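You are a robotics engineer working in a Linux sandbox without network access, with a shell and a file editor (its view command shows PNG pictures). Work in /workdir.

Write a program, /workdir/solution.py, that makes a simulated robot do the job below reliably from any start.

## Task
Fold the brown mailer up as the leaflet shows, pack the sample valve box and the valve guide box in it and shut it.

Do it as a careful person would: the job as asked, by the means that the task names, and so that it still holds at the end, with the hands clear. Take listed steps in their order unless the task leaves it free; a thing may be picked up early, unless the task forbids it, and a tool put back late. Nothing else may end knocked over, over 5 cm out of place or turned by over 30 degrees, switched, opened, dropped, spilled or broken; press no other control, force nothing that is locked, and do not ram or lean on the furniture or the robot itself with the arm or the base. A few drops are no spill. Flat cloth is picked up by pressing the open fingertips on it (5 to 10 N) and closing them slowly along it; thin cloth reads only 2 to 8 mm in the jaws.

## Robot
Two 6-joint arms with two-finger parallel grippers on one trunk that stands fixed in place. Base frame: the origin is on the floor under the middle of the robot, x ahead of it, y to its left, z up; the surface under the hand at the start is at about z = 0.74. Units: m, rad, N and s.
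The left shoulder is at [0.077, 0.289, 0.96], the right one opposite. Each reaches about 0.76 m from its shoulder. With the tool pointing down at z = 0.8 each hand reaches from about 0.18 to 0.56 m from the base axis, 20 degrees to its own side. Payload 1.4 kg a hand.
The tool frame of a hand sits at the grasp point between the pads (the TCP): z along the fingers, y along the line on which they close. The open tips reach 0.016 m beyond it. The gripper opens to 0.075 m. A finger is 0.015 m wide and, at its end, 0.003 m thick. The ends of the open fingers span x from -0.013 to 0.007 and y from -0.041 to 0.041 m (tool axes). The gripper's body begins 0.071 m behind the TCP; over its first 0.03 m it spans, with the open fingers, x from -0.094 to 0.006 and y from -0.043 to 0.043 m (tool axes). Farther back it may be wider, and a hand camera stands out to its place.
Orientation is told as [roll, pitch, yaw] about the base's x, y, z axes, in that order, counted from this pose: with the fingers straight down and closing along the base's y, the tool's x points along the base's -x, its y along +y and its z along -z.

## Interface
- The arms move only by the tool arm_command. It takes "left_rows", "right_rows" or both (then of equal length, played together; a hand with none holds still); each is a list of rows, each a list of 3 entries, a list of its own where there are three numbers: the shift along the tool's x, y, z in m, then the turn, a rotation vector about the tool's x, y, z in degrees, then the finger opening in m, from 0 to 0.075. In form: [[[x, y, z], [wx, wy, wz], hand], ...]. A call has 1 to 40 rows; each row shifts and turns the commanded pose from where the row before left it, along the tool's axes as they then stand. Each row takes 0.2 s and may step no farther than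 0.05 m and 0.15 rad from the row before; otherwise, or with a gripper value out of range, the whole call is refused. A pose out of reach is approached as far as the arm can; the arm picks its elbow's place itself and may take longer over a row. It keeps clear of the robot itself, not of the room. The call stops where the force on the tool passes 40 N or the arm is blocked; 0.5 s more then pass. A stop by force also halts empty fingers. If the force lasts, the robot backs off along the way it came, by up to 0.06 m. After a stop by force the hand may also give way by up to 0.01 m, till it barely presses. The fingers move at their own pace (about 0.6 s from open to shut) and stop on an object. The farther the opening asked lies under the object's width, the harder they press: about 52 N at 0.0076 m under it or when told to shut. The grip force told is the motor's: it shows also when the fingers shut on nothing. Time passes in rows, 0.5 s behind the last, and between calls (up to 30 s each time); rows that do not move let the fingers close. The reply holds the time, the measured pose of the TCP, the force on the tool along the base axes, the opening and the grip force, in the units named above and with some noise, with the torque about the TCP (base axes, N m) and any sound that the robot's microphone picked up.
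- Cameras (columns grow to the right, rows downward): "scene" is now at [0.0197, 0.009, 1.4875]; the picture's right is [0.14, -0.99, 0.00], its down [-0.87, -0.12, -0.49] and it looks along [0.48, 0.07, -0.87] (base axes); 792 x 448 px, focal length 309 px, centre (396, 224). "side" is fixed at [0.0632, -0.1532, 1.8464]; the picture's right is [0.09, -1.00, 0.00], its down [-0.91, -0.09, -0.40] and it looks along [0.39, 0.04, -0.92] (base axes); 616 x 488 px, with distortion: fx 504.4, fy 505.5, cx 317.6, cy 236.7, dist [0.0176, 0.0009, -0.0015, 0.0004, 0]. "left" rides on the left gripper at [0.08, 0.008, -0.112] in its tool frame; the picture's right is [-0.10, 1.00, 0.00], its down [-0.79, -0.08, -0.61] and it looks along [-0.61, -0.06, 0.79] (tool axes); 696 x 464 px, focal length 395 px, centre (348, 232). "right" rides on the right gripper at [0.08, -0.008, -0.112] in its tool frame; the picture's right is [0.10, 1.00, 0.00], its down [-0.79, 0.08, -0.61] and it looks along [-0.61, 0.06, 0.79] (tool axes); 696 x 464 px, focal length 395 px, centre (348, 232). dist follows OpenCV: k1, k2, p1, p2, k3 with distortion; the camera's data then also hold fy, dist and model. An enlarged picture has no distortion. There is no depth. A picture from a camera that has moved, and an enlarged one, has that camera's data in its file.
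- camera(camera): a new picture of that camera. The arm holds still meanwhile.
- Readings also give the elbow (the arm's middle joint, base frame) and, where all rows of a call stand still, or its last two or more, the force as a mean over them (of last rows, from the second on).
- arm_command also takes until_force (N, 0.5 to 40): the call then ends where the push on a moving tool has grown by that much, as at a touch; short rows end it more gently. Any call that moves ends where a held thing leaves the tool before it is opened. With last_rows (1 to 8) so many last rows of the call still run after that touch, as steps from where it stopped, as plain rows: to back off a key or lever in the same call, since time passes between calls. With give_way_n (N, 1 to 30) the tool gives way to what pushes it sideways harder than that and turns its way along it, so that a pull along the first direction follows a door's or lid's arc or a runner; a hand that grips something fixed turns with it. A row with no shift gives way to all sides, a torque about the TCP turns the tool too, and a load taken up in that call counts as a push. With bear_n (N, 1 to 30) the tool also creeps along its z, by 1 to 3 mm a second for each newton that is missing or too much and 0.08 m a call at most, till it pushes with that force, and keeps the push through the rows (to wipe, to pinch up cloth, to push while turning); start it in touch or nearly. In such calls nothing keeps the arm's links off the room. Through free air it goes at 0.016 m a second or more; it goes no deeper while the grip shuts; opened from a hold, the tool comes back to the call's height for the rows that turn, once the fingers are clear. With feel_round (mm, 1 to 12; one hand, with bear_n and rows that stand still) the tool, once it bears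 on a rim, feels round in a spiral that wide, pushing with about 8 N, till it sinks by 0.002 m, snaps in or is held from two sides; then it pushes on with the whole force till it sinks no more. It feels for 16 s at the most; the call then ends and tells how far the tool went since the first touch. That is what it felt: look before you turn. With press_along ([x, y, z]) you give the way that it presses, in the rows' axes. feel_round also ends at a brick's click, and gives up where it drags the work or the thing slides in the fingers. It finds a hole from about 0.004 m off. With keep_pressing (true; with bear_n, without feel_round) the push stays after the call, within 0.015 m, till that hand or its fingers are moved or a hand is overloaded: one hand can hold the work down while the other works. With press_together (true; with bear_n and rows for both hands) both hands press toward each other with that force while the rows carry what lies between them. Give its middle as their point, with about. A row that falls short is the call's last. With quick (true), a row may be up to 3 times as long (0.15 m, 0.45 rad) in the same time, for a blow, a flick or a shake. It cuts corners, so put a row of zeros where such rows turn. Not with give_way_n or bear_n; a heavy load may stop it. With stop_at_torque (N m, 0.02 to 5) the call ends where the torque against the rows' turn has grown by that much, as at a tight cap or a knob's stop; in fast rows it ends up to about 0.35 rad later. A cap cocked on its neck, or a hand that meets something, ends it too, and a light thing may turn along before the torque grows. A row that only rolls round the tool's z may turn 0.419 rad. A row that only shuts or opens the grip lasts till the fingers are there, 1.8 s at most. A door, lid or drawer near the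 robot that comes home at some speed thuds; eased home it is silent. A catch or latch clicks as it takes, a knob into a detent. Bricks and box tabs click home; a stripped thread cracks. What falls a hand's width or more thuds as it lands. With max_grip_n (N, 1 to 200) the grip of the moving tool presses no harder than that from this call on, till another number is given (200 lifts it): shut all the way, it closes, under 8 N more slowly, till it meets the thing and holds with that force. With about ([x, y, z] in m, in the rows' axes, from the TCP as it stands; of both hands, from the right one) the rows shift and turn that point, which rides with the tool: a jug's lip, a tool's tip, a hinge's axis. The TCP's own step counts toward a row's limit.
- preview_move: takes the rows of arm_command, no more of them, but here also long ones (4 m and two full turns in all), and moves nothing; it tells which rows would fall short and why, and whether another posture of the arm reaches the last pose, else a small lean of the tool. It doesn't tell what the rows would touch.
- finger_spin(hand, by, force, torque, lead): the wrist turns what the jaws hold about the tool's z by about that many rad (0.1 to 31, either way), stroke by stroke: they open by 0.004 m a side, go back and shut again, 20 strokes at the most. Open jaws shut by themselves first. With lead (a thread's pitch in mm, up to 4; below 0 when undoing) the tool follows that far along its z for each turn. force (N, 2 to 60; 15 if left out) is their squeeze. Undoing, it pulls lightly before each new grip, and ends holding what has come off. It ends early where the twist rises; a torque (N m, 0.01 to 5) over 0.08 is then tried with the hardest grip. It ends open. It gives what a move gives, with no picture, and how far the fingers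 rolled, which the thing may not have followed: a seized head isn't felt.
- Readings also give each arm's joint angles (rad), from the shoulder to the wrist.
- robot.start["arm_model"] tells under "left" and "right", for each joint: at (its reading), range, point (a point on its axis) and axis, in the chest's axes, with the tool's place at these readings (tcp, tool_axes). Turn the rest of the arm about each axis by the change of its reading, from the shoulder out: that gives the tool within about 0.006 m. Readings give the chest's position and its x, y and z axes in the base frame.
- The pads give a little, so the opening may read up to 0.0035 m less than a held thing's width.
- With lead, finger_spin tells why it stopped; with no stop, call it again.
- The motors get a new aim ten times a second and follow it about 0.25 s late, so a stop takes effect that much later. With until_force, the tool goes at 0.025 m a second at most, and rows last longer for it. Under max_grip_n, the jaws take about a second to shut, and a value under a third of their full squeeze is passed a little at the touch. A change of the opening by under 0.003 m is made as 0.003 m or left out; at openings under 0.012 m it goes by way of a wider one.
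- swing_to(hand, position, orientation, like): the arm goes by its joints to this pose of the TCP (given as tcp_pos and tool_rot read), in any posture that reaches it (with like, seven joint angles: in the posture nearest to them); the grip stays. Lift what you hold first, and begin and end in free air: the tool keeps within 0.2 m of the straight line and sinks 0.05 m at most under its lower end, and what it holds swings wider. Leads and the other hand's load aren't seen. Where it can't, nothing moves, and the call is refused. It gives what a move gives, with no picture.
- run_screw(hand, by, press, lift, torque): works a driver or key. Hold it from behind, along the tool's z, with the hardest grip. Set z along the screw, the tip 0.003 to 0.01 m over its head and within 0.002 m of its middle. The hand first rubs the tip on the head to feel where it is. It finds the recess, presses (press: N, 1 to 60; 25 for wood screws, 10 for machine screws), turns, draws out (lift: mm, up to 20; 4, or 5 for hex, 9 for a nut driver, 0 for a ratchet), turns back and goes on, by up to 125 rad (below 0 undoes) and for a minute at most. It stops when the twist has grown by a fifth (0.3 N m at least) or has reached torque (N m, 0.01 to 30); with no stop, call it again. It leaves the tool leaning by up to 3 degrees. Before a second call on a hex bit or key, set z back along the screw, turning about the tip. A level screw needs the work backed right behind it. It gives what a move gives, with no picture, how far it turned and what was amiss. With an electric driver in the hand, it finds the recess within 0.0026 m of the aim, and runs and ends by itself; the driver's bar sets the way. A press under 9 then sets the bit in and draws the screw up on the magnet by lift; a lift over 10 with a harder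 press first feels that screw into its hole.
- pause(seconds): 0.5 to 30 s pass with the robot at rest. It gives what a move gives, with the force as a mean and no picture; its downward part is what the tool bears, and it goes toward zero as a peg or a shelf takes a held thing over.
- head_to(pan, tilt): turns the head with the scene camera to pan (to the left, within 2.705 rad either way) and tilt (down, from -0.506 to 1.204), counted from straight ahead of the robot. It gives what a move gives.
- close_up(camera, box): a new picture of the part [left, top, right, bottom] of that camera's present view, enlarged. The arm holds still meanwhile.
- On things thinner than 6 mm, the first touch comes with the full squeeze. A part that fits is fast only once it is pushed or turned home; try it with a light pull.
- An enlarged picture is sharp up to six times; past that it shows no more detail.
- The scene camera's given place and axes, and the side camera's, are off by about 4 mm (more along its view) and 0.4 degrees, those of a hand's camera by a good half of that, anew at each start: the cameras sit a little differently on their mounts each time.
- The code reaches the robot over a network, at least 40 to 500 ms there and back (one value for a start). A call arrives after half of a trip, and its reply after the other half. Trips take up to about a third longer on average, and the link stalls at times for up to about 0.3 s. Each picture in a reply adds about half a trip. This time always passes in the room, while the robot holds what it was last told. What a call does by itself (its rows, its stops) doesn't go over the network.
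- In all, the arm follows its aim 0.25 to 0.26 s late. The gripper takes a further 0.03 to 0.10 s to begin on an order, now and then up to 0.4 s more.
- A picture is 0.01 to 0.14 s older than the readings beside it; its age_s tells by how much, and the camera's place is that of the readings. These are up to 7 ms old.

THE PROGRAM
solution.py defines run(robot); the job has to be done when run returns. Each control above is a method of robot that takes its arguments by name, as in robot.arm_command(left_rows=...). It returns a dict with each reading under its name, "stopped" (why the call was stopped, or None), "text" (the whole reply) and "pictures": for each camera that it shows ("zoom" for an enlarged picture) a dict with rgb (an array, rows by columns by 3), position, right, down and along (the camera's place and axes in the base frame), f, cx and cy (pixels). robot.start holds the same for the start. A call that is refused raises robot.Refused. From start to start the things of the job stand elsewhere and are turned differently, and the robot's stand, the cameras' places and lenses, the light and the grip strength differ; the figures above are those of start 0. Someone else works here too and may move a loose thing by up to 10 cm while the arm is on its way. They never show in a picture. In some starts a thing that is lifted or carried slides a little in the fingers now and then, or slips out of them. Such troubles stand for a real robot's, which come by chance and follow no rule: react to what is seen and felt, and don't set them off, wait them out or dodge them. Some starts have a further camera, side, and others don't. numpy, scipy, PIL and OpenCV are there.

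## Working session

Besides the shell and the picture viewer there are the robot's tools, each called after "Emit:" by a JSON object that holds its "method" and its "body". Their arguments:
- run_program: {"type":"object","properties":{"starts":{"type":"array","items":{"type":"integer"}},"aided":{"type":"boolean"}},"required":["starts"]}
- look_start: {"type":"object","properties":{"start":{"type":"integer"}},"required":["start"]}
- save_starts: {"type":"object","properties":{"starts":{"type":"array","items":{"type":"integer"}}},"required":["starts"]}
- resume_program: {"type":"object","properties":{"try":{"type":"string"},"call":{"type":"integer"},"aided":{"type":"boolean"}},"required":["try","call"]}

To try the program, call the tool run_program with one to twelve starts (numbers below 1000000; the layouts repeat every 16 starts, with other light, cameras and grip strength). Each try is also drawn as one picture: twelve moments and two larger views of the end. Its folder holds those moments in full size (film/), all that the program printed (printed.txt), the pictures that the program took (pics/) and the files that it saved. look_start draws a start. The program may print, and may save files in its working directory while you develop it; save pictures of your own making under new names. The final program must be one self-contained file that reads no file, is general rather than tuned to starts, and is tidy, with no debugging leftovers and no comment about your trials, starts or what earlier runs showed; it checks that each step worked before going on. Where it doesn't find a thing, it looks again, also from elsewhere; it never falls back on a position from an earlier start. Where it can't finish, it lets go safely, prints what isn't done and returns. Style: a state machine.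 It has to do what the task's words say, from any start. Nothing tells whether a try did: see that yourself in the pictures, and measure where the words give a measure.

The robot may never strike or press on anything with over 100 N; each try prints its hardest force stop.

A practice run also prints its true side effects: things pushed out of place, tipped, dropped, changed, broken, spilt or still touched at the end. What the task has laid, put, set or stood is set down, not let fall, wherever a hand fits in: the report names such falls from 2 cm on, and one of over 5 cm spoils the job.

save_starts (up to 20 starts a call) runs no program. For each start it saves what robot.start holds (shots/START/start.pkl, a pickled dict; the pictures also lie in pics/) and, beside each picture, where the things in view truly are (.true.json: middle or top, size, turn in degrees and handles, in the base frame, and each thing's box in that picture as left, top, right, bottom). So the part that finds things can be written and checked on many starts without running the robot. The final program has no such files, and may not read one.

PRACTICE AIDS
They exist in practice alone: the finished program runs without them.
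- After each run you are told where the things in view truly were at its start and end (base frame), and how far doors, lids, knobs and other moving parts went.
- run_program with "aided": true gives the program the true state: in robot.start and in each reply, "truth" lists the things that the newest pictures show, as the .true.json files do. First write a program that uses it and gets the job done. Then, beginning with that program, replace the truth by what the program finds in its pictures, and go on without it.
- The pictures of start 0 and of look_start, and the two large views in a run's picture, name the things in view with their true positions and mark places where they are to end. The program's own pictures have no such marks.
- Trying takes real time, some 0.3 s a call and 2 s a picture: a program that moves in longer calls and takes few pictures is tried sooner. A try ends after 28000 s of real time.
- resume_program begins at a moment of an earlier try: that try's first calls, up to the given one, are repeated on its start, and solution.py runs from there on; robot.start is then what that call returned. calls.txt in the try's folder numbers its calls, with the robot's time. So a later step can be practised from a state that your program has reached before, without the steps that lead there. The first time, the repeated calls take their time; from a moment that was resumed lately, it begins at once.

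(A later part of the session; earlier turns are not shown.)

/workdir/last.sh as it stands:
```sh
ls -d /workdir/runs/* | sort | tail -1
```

Emit:
{"method": "resume_program", "body": {"try": "064_start221", "call": 415}}

```text
start 221: the program ran to its end; ended at 906 s after 18 calls; force stops 0; side effects: sample box front is still touched; sample box left inner is still touched; sample box left roll is still touched; picture: runs/078_start221/film.png
truly, at the start (base frame, m): brown mailer middle [0.356, -0.043, 0.741], turned -91.0 degrees; sample valve box middle [0.353, 0.221, 0.757], turned -167.0 degrees; brown mailer inside top [0.36, -0.043, 0.743], turned -91.0 degrees; valve guide box middle [0.416, -0.375, 0.75], turned 103.0 degrees; brown mailer left front ear middle [0.27, 0.073, 0.741], turned to -0.0 degrees (shut 90.0, open 0.0); brown mailer left outer wall middle [0.357, 0.082, 0.741], turned to -0.0 degrees (shut 90.0, open 0.0); brown mailer left wall top middle [0.357, 0.117, 0.741], turned to 0.0 degrees (shut 90.0, open 0.0); brown mailer front wall middle [0.268, -0.042, 0.741], turned to 0.0 degrees (shut 90.0, open 0.0); brown mailer left inner wall middle [0.358, 0.151, 0.741], turned to 0.0 degrees (shut 90.0, open 0.0); brown mailer left back ear middle [0.444, 0.071, 0.741], turned to 0.0 degrees (shut 90.0, open 0.0); brown mailer back wall middle [0.444, -0.044, 0.741], turned to -0.0 degrees (shut 90.0, open 0.0); brown mailer right front ear middle [0.268, -0.157, 0.741], turned to -0.0 degrees (shut 90.0, open 0.0); brown mailer right outer wall middle [0.354, -0.168, 0.741], turned to -0.0 degrees (shut 90.0, open 0.0); brown mailer left lid wing middle [0.532, 0.061, 0.741], turned to 0.0 degrees (shut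 90.0, open 0.0); brown mailer right wall top middle [0.354, -0.203, 0.741], turned to 0.0 degrees (shut 90.0, open 0.0); brown mailer right back ear middle [0.441, -0.159, 0.741], turned to 0.0 degrees (shut 90.0, open 0.0)
truly, at the end (base frame, m): brown mailer middle [0.366, 0.006, 0.742], turned -92.0 degrees; sample valve box middle [0.295, 0.467, 0.757], turned -90.0 degrees; valve guide box middle [0.381, -0.468, 0.75], turned 90.0 degrees; brown mailer left outer wall middle [0.37, 0.1, 0.773], turned to 90.1 degrees (shut 90.0, open 0.0); brown mailer left inner wall middle [0.369, 0.093, 0.773], turned to 90.5 degrees (shut 90.0, open 0.0); brown mailer left back ear middle [0.401, 0.095, 0.772], turned to 89.6 degrees (shut 90.0, open 0.0); brown mailer left wall top middle [0.37, 0.096, 0.805], turned to 89.9 degrees (shut 90.0, open 0.0); brown mailer left front ear middle [0.338, 0.098, 0.772], turned to 89.6 degrees (shut 90.0, open 0.0); brown mailer front wall middle [0.309, 0.009, 0.773], turned to 89.1 degrees (shut 90.0, open 0.0); brown mailer right wall top middle [0.362, -0.084, 0.804], turned to 91.0 degrees (shut 90.0, open 0.0); brown mailer right outer wall middle [0.362, -0.087, 0.773], turned to 89.6 degrees (shut 90.0, open 0.0); brown mailer back wall middle [0.423, 0.004, 0.773], turned to 89.3 degrees (shut 90.0, open 0.0); brown mailer left lid wing middle [0.429, 0.109, 0.86], turned to 0.0 degrees (shut 90.0, open 0.0); brown mailer lid middle [0.424, 0.004, 0.859], turned to -0.5 degrees (shut 90.0, open 0.0); brown mailer right lid wing middle [0.42, -0.101, 0.86], turned to 1.3 degrees (shut 90.0, open 0.0); brown mailer tuck flap middle [0.418, 0.004, 0.941], turned to 17.8 degrees (shut 90.0, open 0.0)
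truly, parts that move: brown mailer left front ear turns from 90 (shut) to 0 (open) degrees: -0 at the start, -0 to 89.6 on the way, 89.6 at the end; brown mailer left outer wall turns from 90 (shut) to 0 (open) degrees: -0 at the start, -0 to 90.1 on the way, 90.1 at the end; brown mailer left wall top turns from 90 (shut) to 0 (open) degrees: 0 at the start, 0 to 89.9 on the way, 89.9 at the end; brown mailer front wall turns from 90 (shut) to 0 (open) degrees: 0 at the start, 0 to 89.1 on the way, 89.1 at the end; brown mailer left inner wall turns from 90 (shut) to 0 (open) degrees: 0 at the start, 0 to 90.5 on the way, 90.5 at the end; brown mailer left back ear turns from 90 (shut) to 0 (open) degrees: 0 at the start, 0 to 89.6 on the way, 89.6 at the end; brown mailer back wall turns from 90 (shut) to 0 (open) degrees: -0 at the start, -0 to 89.3 on the way, 89.3 at the end; brown mailer right front ear turns from 90 (shut) to 0 (open) degrees: -0 at the start, -0 to -0 on the way, -0 at the end
```

```bash
cd /workdir && cat $(sh last.sh)/out.txt | sed 's/np.float64//g'
```

```text
[[-0.876  0.08   0.475  0.293]
 [ 0.141  0.986  0.094  0.142]
 [-0.46   0.149 -0.875  0.713]
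 [ 0.     0.     0.     1.   ]] [0.157 0.144 0.776]
-0.03 0 left hand would fall short: row 8, 9, 10, 11, 12, 13, 14, 15, 16, 17, 18, 19, 20, 21, 22, 23, 24, 25, 26, 27, 28, 29, 30, 31, 32, 
-0.015 0 left hand would fall short: row 9, 10, 11, 12, 13, 14, 15, 16, 17, 18, 19, 20, 21, 22, 23, 24, 25, 26, 27, 28, 29, 30, 31, 32, 33,
0 0 left hand would fall short: row 9, 10, 11, 12, 13, 14, 15, 16, 17, 18, 19, 20, 21, 22, 23, 24, 25, 26, 27, 28, 29, 30, 31, 32, 33,
0.01 0 left hand would fall short: row 10, 11, 12, 13, 14, 15, 16, 17, 18, 19, 20, 21, 22, 23, 24, 25, 26, 27, 28, 29, 30, 31, 32, 33, 34
0.02 0 left hand would fall short: row 14, 15, 16, 17, 18, 19, 20, 21, 22, 23, 24, 25, 26, 27, 28, 29, 30, 31, 32, 33, 34, 35, 36, 37, 38
0.03 0 every row is in reach
0.04 0 every row is in reach
0.05 0 every row is in reach
0.06 0 every row is in reach
-0.03 -0.06 left hand would fall short: row 2, 3, 8, 9, 10, 11, 12, 13, 14, 15, 16, 17, 18, 19, 20, 21, 22, 23, 24, 25, 26, 27, 28, 29, 30, 31
-0.015 -0.06 left hand would fall short: row 9, 10, 11, 12, 13, 14, 15, 16, 17, 18, 19, 20, 21, 22, 23, 24, 25, 26, 27, 28, 29, 30, 31, 32, 33,
0 -0.06 left hand would fall short: row 9, 10, 11, 12, 13, 14, 15, 16, 17, 18, 19, 20, 21, 22, 23, 24, 25, 26, 27, 28, 29, 30, 31, 32, 33,
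0.01 -0.06 left hand would fall short: row 10, 11, 12, 13, 14, 15, 16, 17, 18, 19, 20, 21, 22, 23, 24, 25, 26, 27, 28, 29, 30, 31, 32, 33, 34
0.02 -0.06 left hand would fall short: row 14, 15, 16, 17, 18, 19, 20, 21, 22, 23, 24, 25, 26, 27, 28, 29, 30, 31, 32, 33, 34, 35, 36, 37, 38
0.03 -0.06 every row is in reach
0.04 -0.06 every row is in reach
0.05 -0.06 every row is in reach
0.06 -0.06 every row is in reach
```

```bash
cd /workdir; wc -l *.py | tail -50
```

```text
    16 e.py
     8 exp.py
    23 exp1.py
     3 exp_full.py
     7 exp_p.py
     6 exp_s.py
   163 eyes.py
    60 fake.py
    71 fake_old.py
  1710 final.py
  1706 final_064.py
    81 geo.py
   503 job.py
   473 job_ctx6.py
   440 job_ctx7.py
   457 job_ctx8.py
   473 job_old.py
    27 kin.py
   107 lib0.py
     9 lu.py
    25 lv.py
   212 machine.py
     9 mont.py
    16 reach.py
    24 rebuild.py
    17 rect.py
    40 rt.py
  1838 solution.py
     7 sub.py
    22 t1.py
    17 t10.py
    18 t11.py
    11 t12.py
     7 t13.py
    16 t14.py
    16 t15.py
    12 t2.py
    29 t3.py
    39 t4.py
    17 t5.py
    14 t6.py
    17 t7.py
     7 t8.py
    11 t9.py
     6 tail.py
    26 vb.py
   343 vis.py
   115 vis_old.py
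    19 vt.py
  9972 total
```

```bash
cd /workdir; cat mk.sh; cat core.py
```

```text
cd /workdir; cat core.py vis.py eyes.py job.py machine.py > final.py; cat final.py dev.py ${1:-exp.py} tail.py > solution.py; python3 -c "import ast;ast.parse(open('solution.py').read())"
import itertools
import re
from collections import Counter, namedtuple
from contextlib import suppress
from functools import partial

import cv2
import numpy as np
from scipy.optimize import least_squares, minimize
from scipy.spatial.transform import Rotation

inv = np.linalg.inv
norm = np.linalg.norm
rad = np.radians

# ---------------------------------------------------------------- geometry


def unit(v):
    v = np.array(v, float)
    return v / norm(v)


def pose(p, R=np.eye(3)):
    T = np.eye(4)
    T[:3, :3], T[:3, 3] = R, p
    return T


def turn(v):
    """Rotation matrix of a rotation vector."""
    return cv2.Rodrigues(np.array(v, float))[0]


def turn_of(R):
    return Rotation.from_matrix(R).as_rotvec()


def Rx(a):
    c, s = np.cos(a), np.sin(a)
    return np.array([[1, 0, 0], [0, c, -s], [0, s, c]])


def Ry(a):
    c, s = np.cos(a), np.sin(a)
    return np.array([[c, 0, s], [0, 1, 0], [-s, 0, c]])


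def Rz(a):
    c, s = np.cos(a), np.sin(a)
    return np.array([[c, -s, 0], [s, c, 0], [0, 0, 1]])


def twist(x):
    return pose(x[:3], turn(x[3:]))


def twist_of(T):
    return np.r_[T[:3, 3], turn_of(T[:3, :3])]


def apply(T, X):
    return np.asarray(X) @ T[:3, :3].T + T[:3, 3]


def between(A, B, u):
    return pose(A[:3, 3] + (B[:3, 3] - A[:3, 3]) * u, A[:3, :3] @ turn(turn_of(A[:3, :3].T @ B[:3, :3]) * u))


def stride(A, B, length, angle):
    """How many steps of this length or angle lie between two poses."""
    step = twist_of(inv(A) @ B)
    return max(norm(step[:3]) / length, norm(step[3:]) / angle)


def on_table(x):
    return pose([x[0], x[1], TABLE], Rz(x[2]))


def flat_of(M):
    return np.array([M[0, 3], M[1, 3], np.arctan2(M[1, 0], M[0, 0])])


# ---------------------------------------------------------------- the arms

TABLE = 0.74
SIDE = {'left': 1.0, 'right': -1.0}
DOWN = np.diag([-1.0, 1.0, -1.0])
LIMITS = np.array([[-2.583, -1.536, 0.035, -1.536, 0.035, -2.059], [3.019, 2.059, 3.054, 1.536, 3.107, 2.059]])
UPPER, FORE, FORE_BEND, WRIST = 0.264, np.hypot(0.245, 0.06), np.arctan2(0.06, 0.245), 0.074
HAND = np.array([0.044, 0.0, 0.1663])
TIP = 0.015
FLEX = np.array([0, 0.7, 1.8, 6.2, 4.7, 0]) / 1000      # rad for each N m of weight
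PLAY = np.array([2.7, 0.8, 0.3, 0.6, 1.2, 0.7]) / 1000  # backlash, rad
LAG = np.array([4.3, 13.3, 9.0, 10.5, 9.5, 8.0]) / 1000  # how far friction holds a joint behind its aim
STIFF = np.array([75, 75, 75, 10, 10, 10])              # N m for each rad between a joint and its aim
BEYOND = 0.125                                          # how far beyond what it pushes the tool may be aimed


def links(s, q):
    """Joint places, the two axes across the wrist, and the tool pose of the arm on side s."""
    R = Rz(-s * q[0])
    p0 = np.array([0.06, 0.3 * s, 0.96])
    p1 = p0 + R @ [0.02, 0, 0]
    R = R @ Ry(q[1])
    p2 = p1 + R @ [0, 0, UPPER]
    R = R @ Ry(q[2] - np.pi / 2)
    p3 = p2 + R @ [0.245, 0, 0.06]
    R = R @ Ry(q[3] - np.pi / 2)
    p4 = p3 - R[:, 2] * WRIST
    tool = R @ Rx(s * (q[4] - np.pi / 2)) @ Rz(s * q[5]) @ DOWN
    return [p0, p1, p2, p3, p4], R, pose(p4 + tool @ HAND, tool)


def forward(s, q):
    return links(s, q)[2]


def inverse(s, T):
    """Joint angles for a tool pose; None where it is too far."""
    W = T[:3, 3] - T[:3, :3] @ HAND - [0.06, 0.3 * s, 0.96]
    heading = np.arctan2(W[1], W[0])
    R = Rz(-heading) @ T[:3, :3] @ DOWN
    a, b, c = np.arctan2(R[0, 2], R[2, 2]), -np.arcsin(np.clip(R[1, 2], -1, 1)), np.arctan2(R[1, 0], R[1, 1])
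    r, z = np.hypot(W[0], W[1]) - 0.02 + WRIST * np.sin(a), W[2] + WRIST * np.cos(a)
    cos = (r * r + z * z - UPPER ** 2 - FORE ** 2) / (2 * UPPER * FORE)
    if abs(cos) > 1:
        return None
    bend = np.arccos(cos)
    q2 = np.arctan2(r, z) - np.arctan2(FORE * np.sin(bend), UPPER + FORE * cos)
    q3 = bend + FORE_BEND
    return np.array([-s * heading, q2, q3, (a - q2 - q3) % (2 * np.pi) - np.pi, np.pi / 2 + s * b, s * c])


def slack(q):
    return -1.0 if q is None else min((q - LIMITS[0]).min(), (LIMITS[1] - q).min())


def sag(s, q):
    """How far the arm's weight bends each joint beyond its motor."""
    p, R, T = links(s, q)
    centres = np.array([(p[1] + p[2]) / 2, (p[2] + p[3]) / 2, (p[3] + p[4]) / 2, p[4] + T[:3, 2] * 0.02,
                        p[4] + T[:3, :3] @ [0.005, 0, 0.075]])
    weights = np.array([1.3, 1.0, 0.45, 0.4, 0.7]) * 9.81
    torque = np.zeros(6)
    for j, axis in zip(range(1, 5), (R[:, 1], R[:, 1], R[:, 1], s * R[:, 0])):
        lever = weights[j - 1:] @ (centres[j - 1:] - p[j])
        torque[j] = lever[0] * axis[1] - lever[1] * axis[0]
    return FLEX * torque


def yielding(s, q, wrench):
    """How far beyond q the motors must aim for the tool to push with this force and torque."""
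    p, R, T = links(s, q)
    axes = np.array([[0, 0, -s], R[:, 1], R[:, 1], R[:, 1], s * R[:, 0], -s * T[:3, 2]])
    return np.sum(axes * (np.cross(T[:3, 3] - np.array(p + p[-1:]), wrench[:3]) + wrench[3:]), axis=1) / STIFF


def told_pose(reply, name):
    return pose(reply[name + '_tcp_pos'], Rotation.from_euler('xyz', reply[name + '_tool_rot']).as_matrix() @ DOWN)


def number_after(words, text, default):
    found = re.search(words + r' (\d+(\.\d+)?)', text)
    return float(found.group(1)) if found else default


def played(T, rows, short):
    """Where rows lead from T, if the last one falls short by so many metres."""
    for shift, degrees, _ in rows:
        last, T = T, T @ twist(np.r_[shift, rad(degrees)])
    return between(T, last, min(1, short / (norm(shift) + 1e-6)))


class Stuck(Exception):
    """A step cannot be done."""


# A place on a hand's way: tool pose, opening, the force it exerts, the spot (x, y) of the fingertip that does, and a further torque.
Go = namedtuple('Go', 'pose grip force spot torque', defaults=(None, (0, 0, 0), (0, 0), (0, 0, 0)))


class Arm:
    """One arm: its errors (joint offsets, stand, camera mount), what it was told and where it is."""
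    SPREAD = np.array([0.035] * 6 + [0.01, 0.006, 0.005, 0.008, 0.012, 0.001] + [0.002] * 3 + [0.004] * 3)

    def __init__(self, name, reply):
        self.name, self.s = name, SIDE[name]
        self.errors = np.zeros(18)
        self.way = np.zeros(6)
        self.cargo, self.holding, self.beyond = np.zeros((0, 5)), False, BEYOND
        self.read(reply)
        self.lose(reply)
        self.grip = min(0.075, self.width)
        right, down, along = [-0.0974 * self.s, 0.9952, 0], [-0.7871, -0.077 * self.s, -0.612], [-0.6091, -0.0597 * self.s, 0.7908]
        self.mount = pose([0.0795, 0.0077 * self.s, -0.1129], Rotation.from_matrix(np.column_stack([right, down, along])).as_matrix())

    def read(self, reply):
        self.q = inverse(self.s, told_pose(reply, self.name))
        self.torque, self.width = np.array(reply[self.name + '_torque']), reply[self.name + '_grip_width']

    def lose(self, reply):
        """The commanded pose is no longer known: take the measured one for it."""
        self.told, self.aim, self.lost = told_pose(reply, self.name), self.q.copy(), True
        self.lead, self.wrench = np.zeros(6), np.zeros(6)

    def home(self):
        """A pose beside the work, out of the head camera's view of it."""
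        return pose([0.27, 0.50 * self.s, 0.98], Rz(0.7 * self.s) @ DOWN)

    def stand(self, e):
        foot = np.array([0.06, 0.3 * self.s, 0.96])
        R = turn(e[9:12])
        return pose(foot + e[6:9] - R @ foot, R)

    def tool_at(self, q, way, e=None):
        e = self.errors if e is None else e
        return self.stand(e) @ forward(self.s, q + e[:6] + sag(self.s, q) - PLAY * way)

    def camera_at(self, q, way, e=None):
        e = self.errors if e is None else e
        return self.tool_at(q, way, e) @ self.mount @ twist(e[12:])

    def tool(self):
        """Where the tool truly is."""
        return self.tool_at(self.q, self.way)

    def goal(self):
        """Where the tool was last sent."""
        return self.tool_at(self.aim, np.zeros(6))

    def joints_for(self, T):
        q = inverse(self.s, inv(self.stand(self.errors)) @ T)
        if q is None:
            return None
        q = q - self.errors[:6]
        return q - sag(self.s, q)

    def order(self, q, grip, wrench):
        """The pose to command for joint angles q, aimed ahead by what friction and the push take."""
        step = q - self.aim
        self.way = np.clip(self.way + step / 0.004, -1, 1)
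        self.lead = np.clip(self.lead + 3 * step, -LAG, LAG) if abs(step).max() > 1e-6 else self.lead
        self.aim, self.wrench = q, wrench
        beyond = yielding(self.s, q, wrench)
        beyond /= max(1, stride(forward(self.s, q), forward(self.s, q + beyond), self.beyond, np.pi))
        q = q + self.lead + PLAY * self.way + beyond
        return forward(self.s, np.clip(q, LIMITS[0] + 0.012, LIMITS[1] - 0.012)), grip

    def rows(self, T, grip, parts):
        """Rows that lead the commanded pose to T."""
        rows = []
        for left in range(parts, 0, -1):
            U = between(self.told, T, 1 / left)
            step = twist_of(inv(self.told) @ U)
            self.told, self.grip = U, self.grip + (grip - self.grip) / left
            rows.append([step[:3].tolist(), np.degrees(step[3:]).tolist(), float(np.clip(self.grip, 0, 0.075))])
        return rows


# Balls round the hand, in tool axes: centre, radius, and which finger carries it.
BALLS = np.array([[0, 0, 6, 11, 1], [0, 0, 6, 11, -1], [-12, 3, -17, 22, 1], [-12, -3, -17, 22, -1],
                  [-28, 8, -45, 36, 1], [-28, -8, -45, 36, -1], [-18, 22, -77, 34, 0], [-18, -22, -77, 34, 0],
                  [-70, 22, -75, 36, 0], [-70, -22, -75, 36, 0], [-44, 0, -120, 34, 0], [-44, 0, -166, 44, 0],
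                  [40, 0, -125, 16, 0], [90, 0, -120, 28, 0]]) / [1000, 1000, 1000, 1000, 1]
STAND = [(pose([0, 0, 0.885]), [0.17, 0.44, 0.03]), (pose([-0.05, 0, 1.2]), [0.1, 0.08, 0.45])]
LEAFLET = (pose([0.68, -0.48, 0.9], Rz(-0.22)), [0.15, 0.36, 0.25])
BENCH = (pose([0.6, 0, TABLE - 0.1]), [0.6, 1.0, 0.1])


def balls(arm, q, grip):
    """Centres and radii of balls that cover the hand, what it carries, and the forearm."""
    p, R, T = links(arm.s, q + arm.errors[:6])
    parts = np.vstack([BALLS, arm.cargo])
    hand = apply(T, parts[:, :3] + np.outer(parts[:, 4], [0, grip / 2, 0]))
    motor = [p[4] + R[:, 0] * 0.066, (p[3] + p[4]) / 2 + R[:, 0] * 0.055]
    fore = [p[3] + (p[2] - p[3]) * u for u in (0, 0.25, 0.5, 0.75, 1)]
    return apply(arm.stand(arm.errors), np.vstack([hand, motor, fore])), np.r_[parts[:, 3], 0.042, 0.038, [0.05] * 5]


def gap(centres, radii, blocks):
    """The least distance between balls and blocks (pose, half size)."""
    return min((norm(np.maximum(abs((centres - T[:3, 3]) @ T[:3, :3]) - half, 0), axis=1) - radii).min() for T, half in blocks)


def aimed(point, z, y, touch=(0, 0)):
    """The tool pose with fingers along z, closing along y, whose tip has its spot touch (x, y) at point."""
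    z = unit(z)
    x = unit(np.cross(y, z))
    R = np.column_stack([x, np.cross(z, x), z])
    return pose(np.asarray(point) - R @ [touch[0], touch[1], TIP], R)


def leaning(degrees, towards):
    """The direction that is turned from straight down by so much towards a level direction."""
    return np.r_[unit(towards[:2]) * np.sin(rad(degrees)), -np.cos(rad(degrees))]


def raised(T, by):
    return pose([0, 0, by]) @ T


def backed(T, by):
    return T @ pose([0, 0, -by])


class Rig:
    """Both arms, and ways through free air."""

    def __init__(self, robot):
        self.robot = robot
        self.arms = {name: Arm(name, robot.start) for name in SIDE}
        self.left, self.right = self.arms['left'], self.arms['right']
        self.reply = robot.start
        self.leaflet = LEAFLET
        self.clicks = 0

    def other(self, arm):
        return self.right if arm is self.left else self.left

    def obstacles(self):
        return []

    def take(self, reply):
        for arm in self.arms.values():
            arm.read(reply)
        self.reply = reply
        self.clicks += str(reply.get('heard', '')).count('click')
        return reply

    def follow(self, paths, rest=0, **options):
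        """paths: for each arm equally many (joint angles, opening, wrench), one for each row."""
        marks = list(zip(*(p + p[-1:] * rest for p in paths.values())))
        rows, origin, before = {a: [] for a in paths}, [], {a: a.told for a in paths}
        for index, mark in enumerate(marks):
            orders = {a: a.order(*m) for a, m in zip(paths, mark)}
            parts = 1 + int(max(stride(a.told, T, 0.045, 0.14) for a, (T, _) in orders.items()))
            origin += [index] * parts
            for a, (T, grip) in orders.items():
                rows[a] += a.rows(T, grip, parts)
        for k in range(0, len(origin), 40):
            reply = self.take(self.robot.arm_command(**{a.name + '_rows': r[k:k + 40] for a, r in rows.items()}, **options))
            trouble = reply['stopped'] or next((v for k, v in reply.items() if 'out of reach' in k), None)
            if not trouble:
                continue
            row = min(k + int(number_after('row', trouble, 1)), len(origin)) - 1
            holds = {a: (a.aim, a.grip, a.wrench) for a in self.arms.values() if a not in rows and a.wrench.any()}
            for arm in self.arms.values() if reply['stopped'] else rows:
                arm.lose(reply)
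            for arm in rows:
                arm.grip = rows[arm][row][2]
                if not reply['stopped']:
                    arm.told = played(before[arm], rows[arm][:row + 1], number_after('short by', trouble, 0))
            # Where only the aim beyond a touch is out of bounds, the push goes on with less of it.
            overaimed = not reply['stopped'] and any(mark[2].any() for mark in marks[origin[row]]) and min(a.beyond for a in rows) > 0.06
            if not overaimed and ('left the tool' not in trouble or any(len(a.cargo) for a in rows)):
                raise Stuck('a move was cut short: %s' % trouble)
            for arm in rows if overaimed else ():
                arm.beyond *= 0.85
            ahead = marks[min(origin[row] + 1, len(marks) - 1):]
            paths = {**dict(zip(paths, zip(*ahead))), **{a: [hold] * len(ahead) for a, hold in holds.items()}}
            return self.follow({a: [(*path[0][:2], path[0][2] * u) for u in (0.25, 0.5, 0.75)] + list(path)
                                for a, path in paths.items()}, **options)

    def move(self, plans, speed=0.1, rest=0, **options):
        """plans: for each arm a list of poses or Go; the lists are played together, leg by leg, each at its speed."""
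        at = {a: (a.goal(), a.grip, a.wrench) for a in plans}
        paths = {a: [] for a in plans}
        for k in range(max(len(p) for p in plans.values())):
            to = {}
            for a, p in plans.items():
                go = p[min(k, len(p) - 1)]
                go = go if isinstance(go, Go) else Go(go)
                torque = np.cross(go.pose[:3, :3] @ [*go.spot, TIP], go.force) + go.torque
                to[a] = (go.pose, at[a][1] if go.grip is None else go.grip, np.r_[go.force, torque])
            v = speed[min(k, len(speed) - 1)] if isinstance(speed, list) else speed
            count = 1 + int(max(max(stride(at[a][0], to[a][0], 0.2 * v, min(0.11, 1.2 * v)), norm(to[a][2] - at[a][2]) / 6) for a in plans))
            for a in plans:
                for u in np.arange(1, count + 1) / count:
                    q = a.joints_for(between(at[a][0], to[a][0], u))
                    if slack(q) < 0.015:
                        raise Stuck('the %s arm does not reach' % a.name)
                    paths[a].append((q, *(was + (now - was) * u for was, now in zip(at[a][1:], to[a][1:]))))
            at = to
        self.follow(paths, rest, **options)

    def settle(self, arms, within=0.0012, tries=3):
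        """Nudge free arms until they are where they were sent."""
        for _ in range(tries):
            astray = [a for a in arms if stride(a.tool(), a.goal(), within, 12 * within) > 1]
            if not astray:
                break
            for a in astray:
                miss = a.aim + PLAY * a.way - a.q
                big = abs(miss) > 0.0015
                same = np.sign(miss) == np.sign(a.lead)
                more = np.clip(a.lead + miss, -2.5 * LAG, 2.5 * LAG)
                a.lead = np.where(big, np.where(same, more, 0.9 * LAG * np.sign(miss)), a.lead)
                a.way = np.where(big, np.clip(a.way + miss / 0.004, -1, 1), a.way)
            self.follow({a: [(a.aim, a.grip, a.wrench)] for a in astray})

    def room(self, arm, q, grip, blocks, others):
        """How much room the arm has at these joint angles."""
        centres, radii = balls(arm, q, grip)
        apart = (norm(centres[:, None] - others[0], axis=2) - radii[:, None] - others[1]).min()
        return min(gap(centres, radii, blocks), apart - 0.01, gap(centres[:-1], radii[:-1], STAND))

    def way_to(self, arm, T, grip):
        """Joint angles, row by row, on a clear way to T; None if there is none."""
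        end = arm.joints_for(T)
        if slack(end) < 0.02:
            return None
        other = self.other(arm)
        others, blocks = balls(other, other.q, other.width), [BENCH, self.leaflet] + self.obstacles()
        wide = max(grip, arm.grip)
        needs = [min(0.02, self.room(arm, q, wide, blocks, others) - 0.002) for q in (arm.aim, end)]
        ends = arm.goal()[:3, 3], T[:3, 3]

        def leg(a, b):
            count = int(np.ceil(max(abs(b - a).max() / 0.1, 1)))
            while True:
                path = [a + (b - a) * u for u in np.linspace(0, 1, count + 1)]
                tools = [forward(arm.s, q) for q in path]
                steps = np.array([twist_of(inv(A) @ B) for A, B in zip(tools, tools[1:])])
                if norm(steps[:, :3], axis=1).max() < 0.03 and norm(steps[:, 3:], axis=1).max() < 0.105:
                    break
                count += 1 + count // 4
            for q, tool in zip(path[1:], tools[1:]):
                need = min(n + 0.2 * max(0, norm(tool[:3, 3] - p) - 0.04) for n, p in zip(needs, ends))
                if self.room(arm, q, wide, blocks, others) < min(0.02, need):
                    return None
            return path[1:]

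        def escapes(U):
            near = [raised(U, 0.07), backed(U, 0.08), raised(U, 0.15), raised(backed(U, 0.08), 0.08)]
            near += [pose(Rz(a) @ [0.06, 0, 0.04]) @ U for a in np.arange(4) * np.pi / 2]
            return [q for q in map(arm.joints_for, near) if slack(q) > 0.02]

        # Two trees of clear legs grow from the ends until one can be joined to the other.
        trees, chance = [[[arm.aim]], [[end]]], np.random.default_rng(0)
        tries = [escapes(arm.goal()), escapes(T)]
        direct = leg(arm.aim, end)
        for count in range(0 if direct else 600):
            k = count % 2
            if tries[k]:
                branch, q = trees[k][0], tries[k].pop(0)
            else:
                branch = trees[k][chance.integers(len(trees[k]))]
                pull = arm.joints_for(arm.home()) - branch[-1]
                q = branch[-1] + pull * chance.uniform(0, 1) ** 3 + chance.normal(0, chance.uniform(0.04, 0.3), 6)
            twig = slack(q) > 0.02 and q[2] > FORE_BEND + 0.12 and leg(branch[-1], q)
            if twig:
                trees[k].append(branch + twig)
                for facing in sorted(trees[1 - k], key=lambda b: norm(b[-1] - q))[:2]:
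                    out, back = (trees[k][-1], facing) if k == 0 else (facing, trees[k][-1])
                    bridge = leg(out[-1], back[-1])
                    if bridge:
                        return out[1:] + bridge + back[-2::-1]
        return direct

    def travel(self, arm, T, grip=None):
        """Go to T through free air."""
        grip = arm.grip if grip is None else grip
        path = self.way_to(arm, T, grip)
        if path is None:
            raise Stuck('the %s arm finds no clear way' % arm.name)
        self.follow({arm: [(q, grip, np.zeros(6)) for q in path]})
        arm.beyond = BEYOND
        if arm.lost:
            self.retell(arm)

    def retell(self, arm):
        """Tell the robot the arm's pose afresh, so that rows count from a known place."""
        told = forward(arm.s, arm.aim)
        rot = Rotation.from_matrix(told[:3, :3] @ DOWN).as_euler('xyz')
        self.take(self.robot.swing_to(hand=arm.name, position=told[:3, 3].tolist(), orientation=rot.tolist(),
                                      like=[*arm.aim[:2], 0.0, *arm.aim[2:]]))
        arm.told, arm.lead, arm.lost = told, np.zeros(6), False

    def go_home(self, *arms):
        for arm in arms or (self.left, self.right):
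            if norm(twist_of(inv(arm.goal()) @ arm.home())) > 0.05:
                self.travel(arm, arm.home())

    def pause(self, seconds):
        self.take(self.robot.pause(seconds=seconds))

    def picture(self, name):
        return self.robot.camera(camera=name)['pictures'][name]
```

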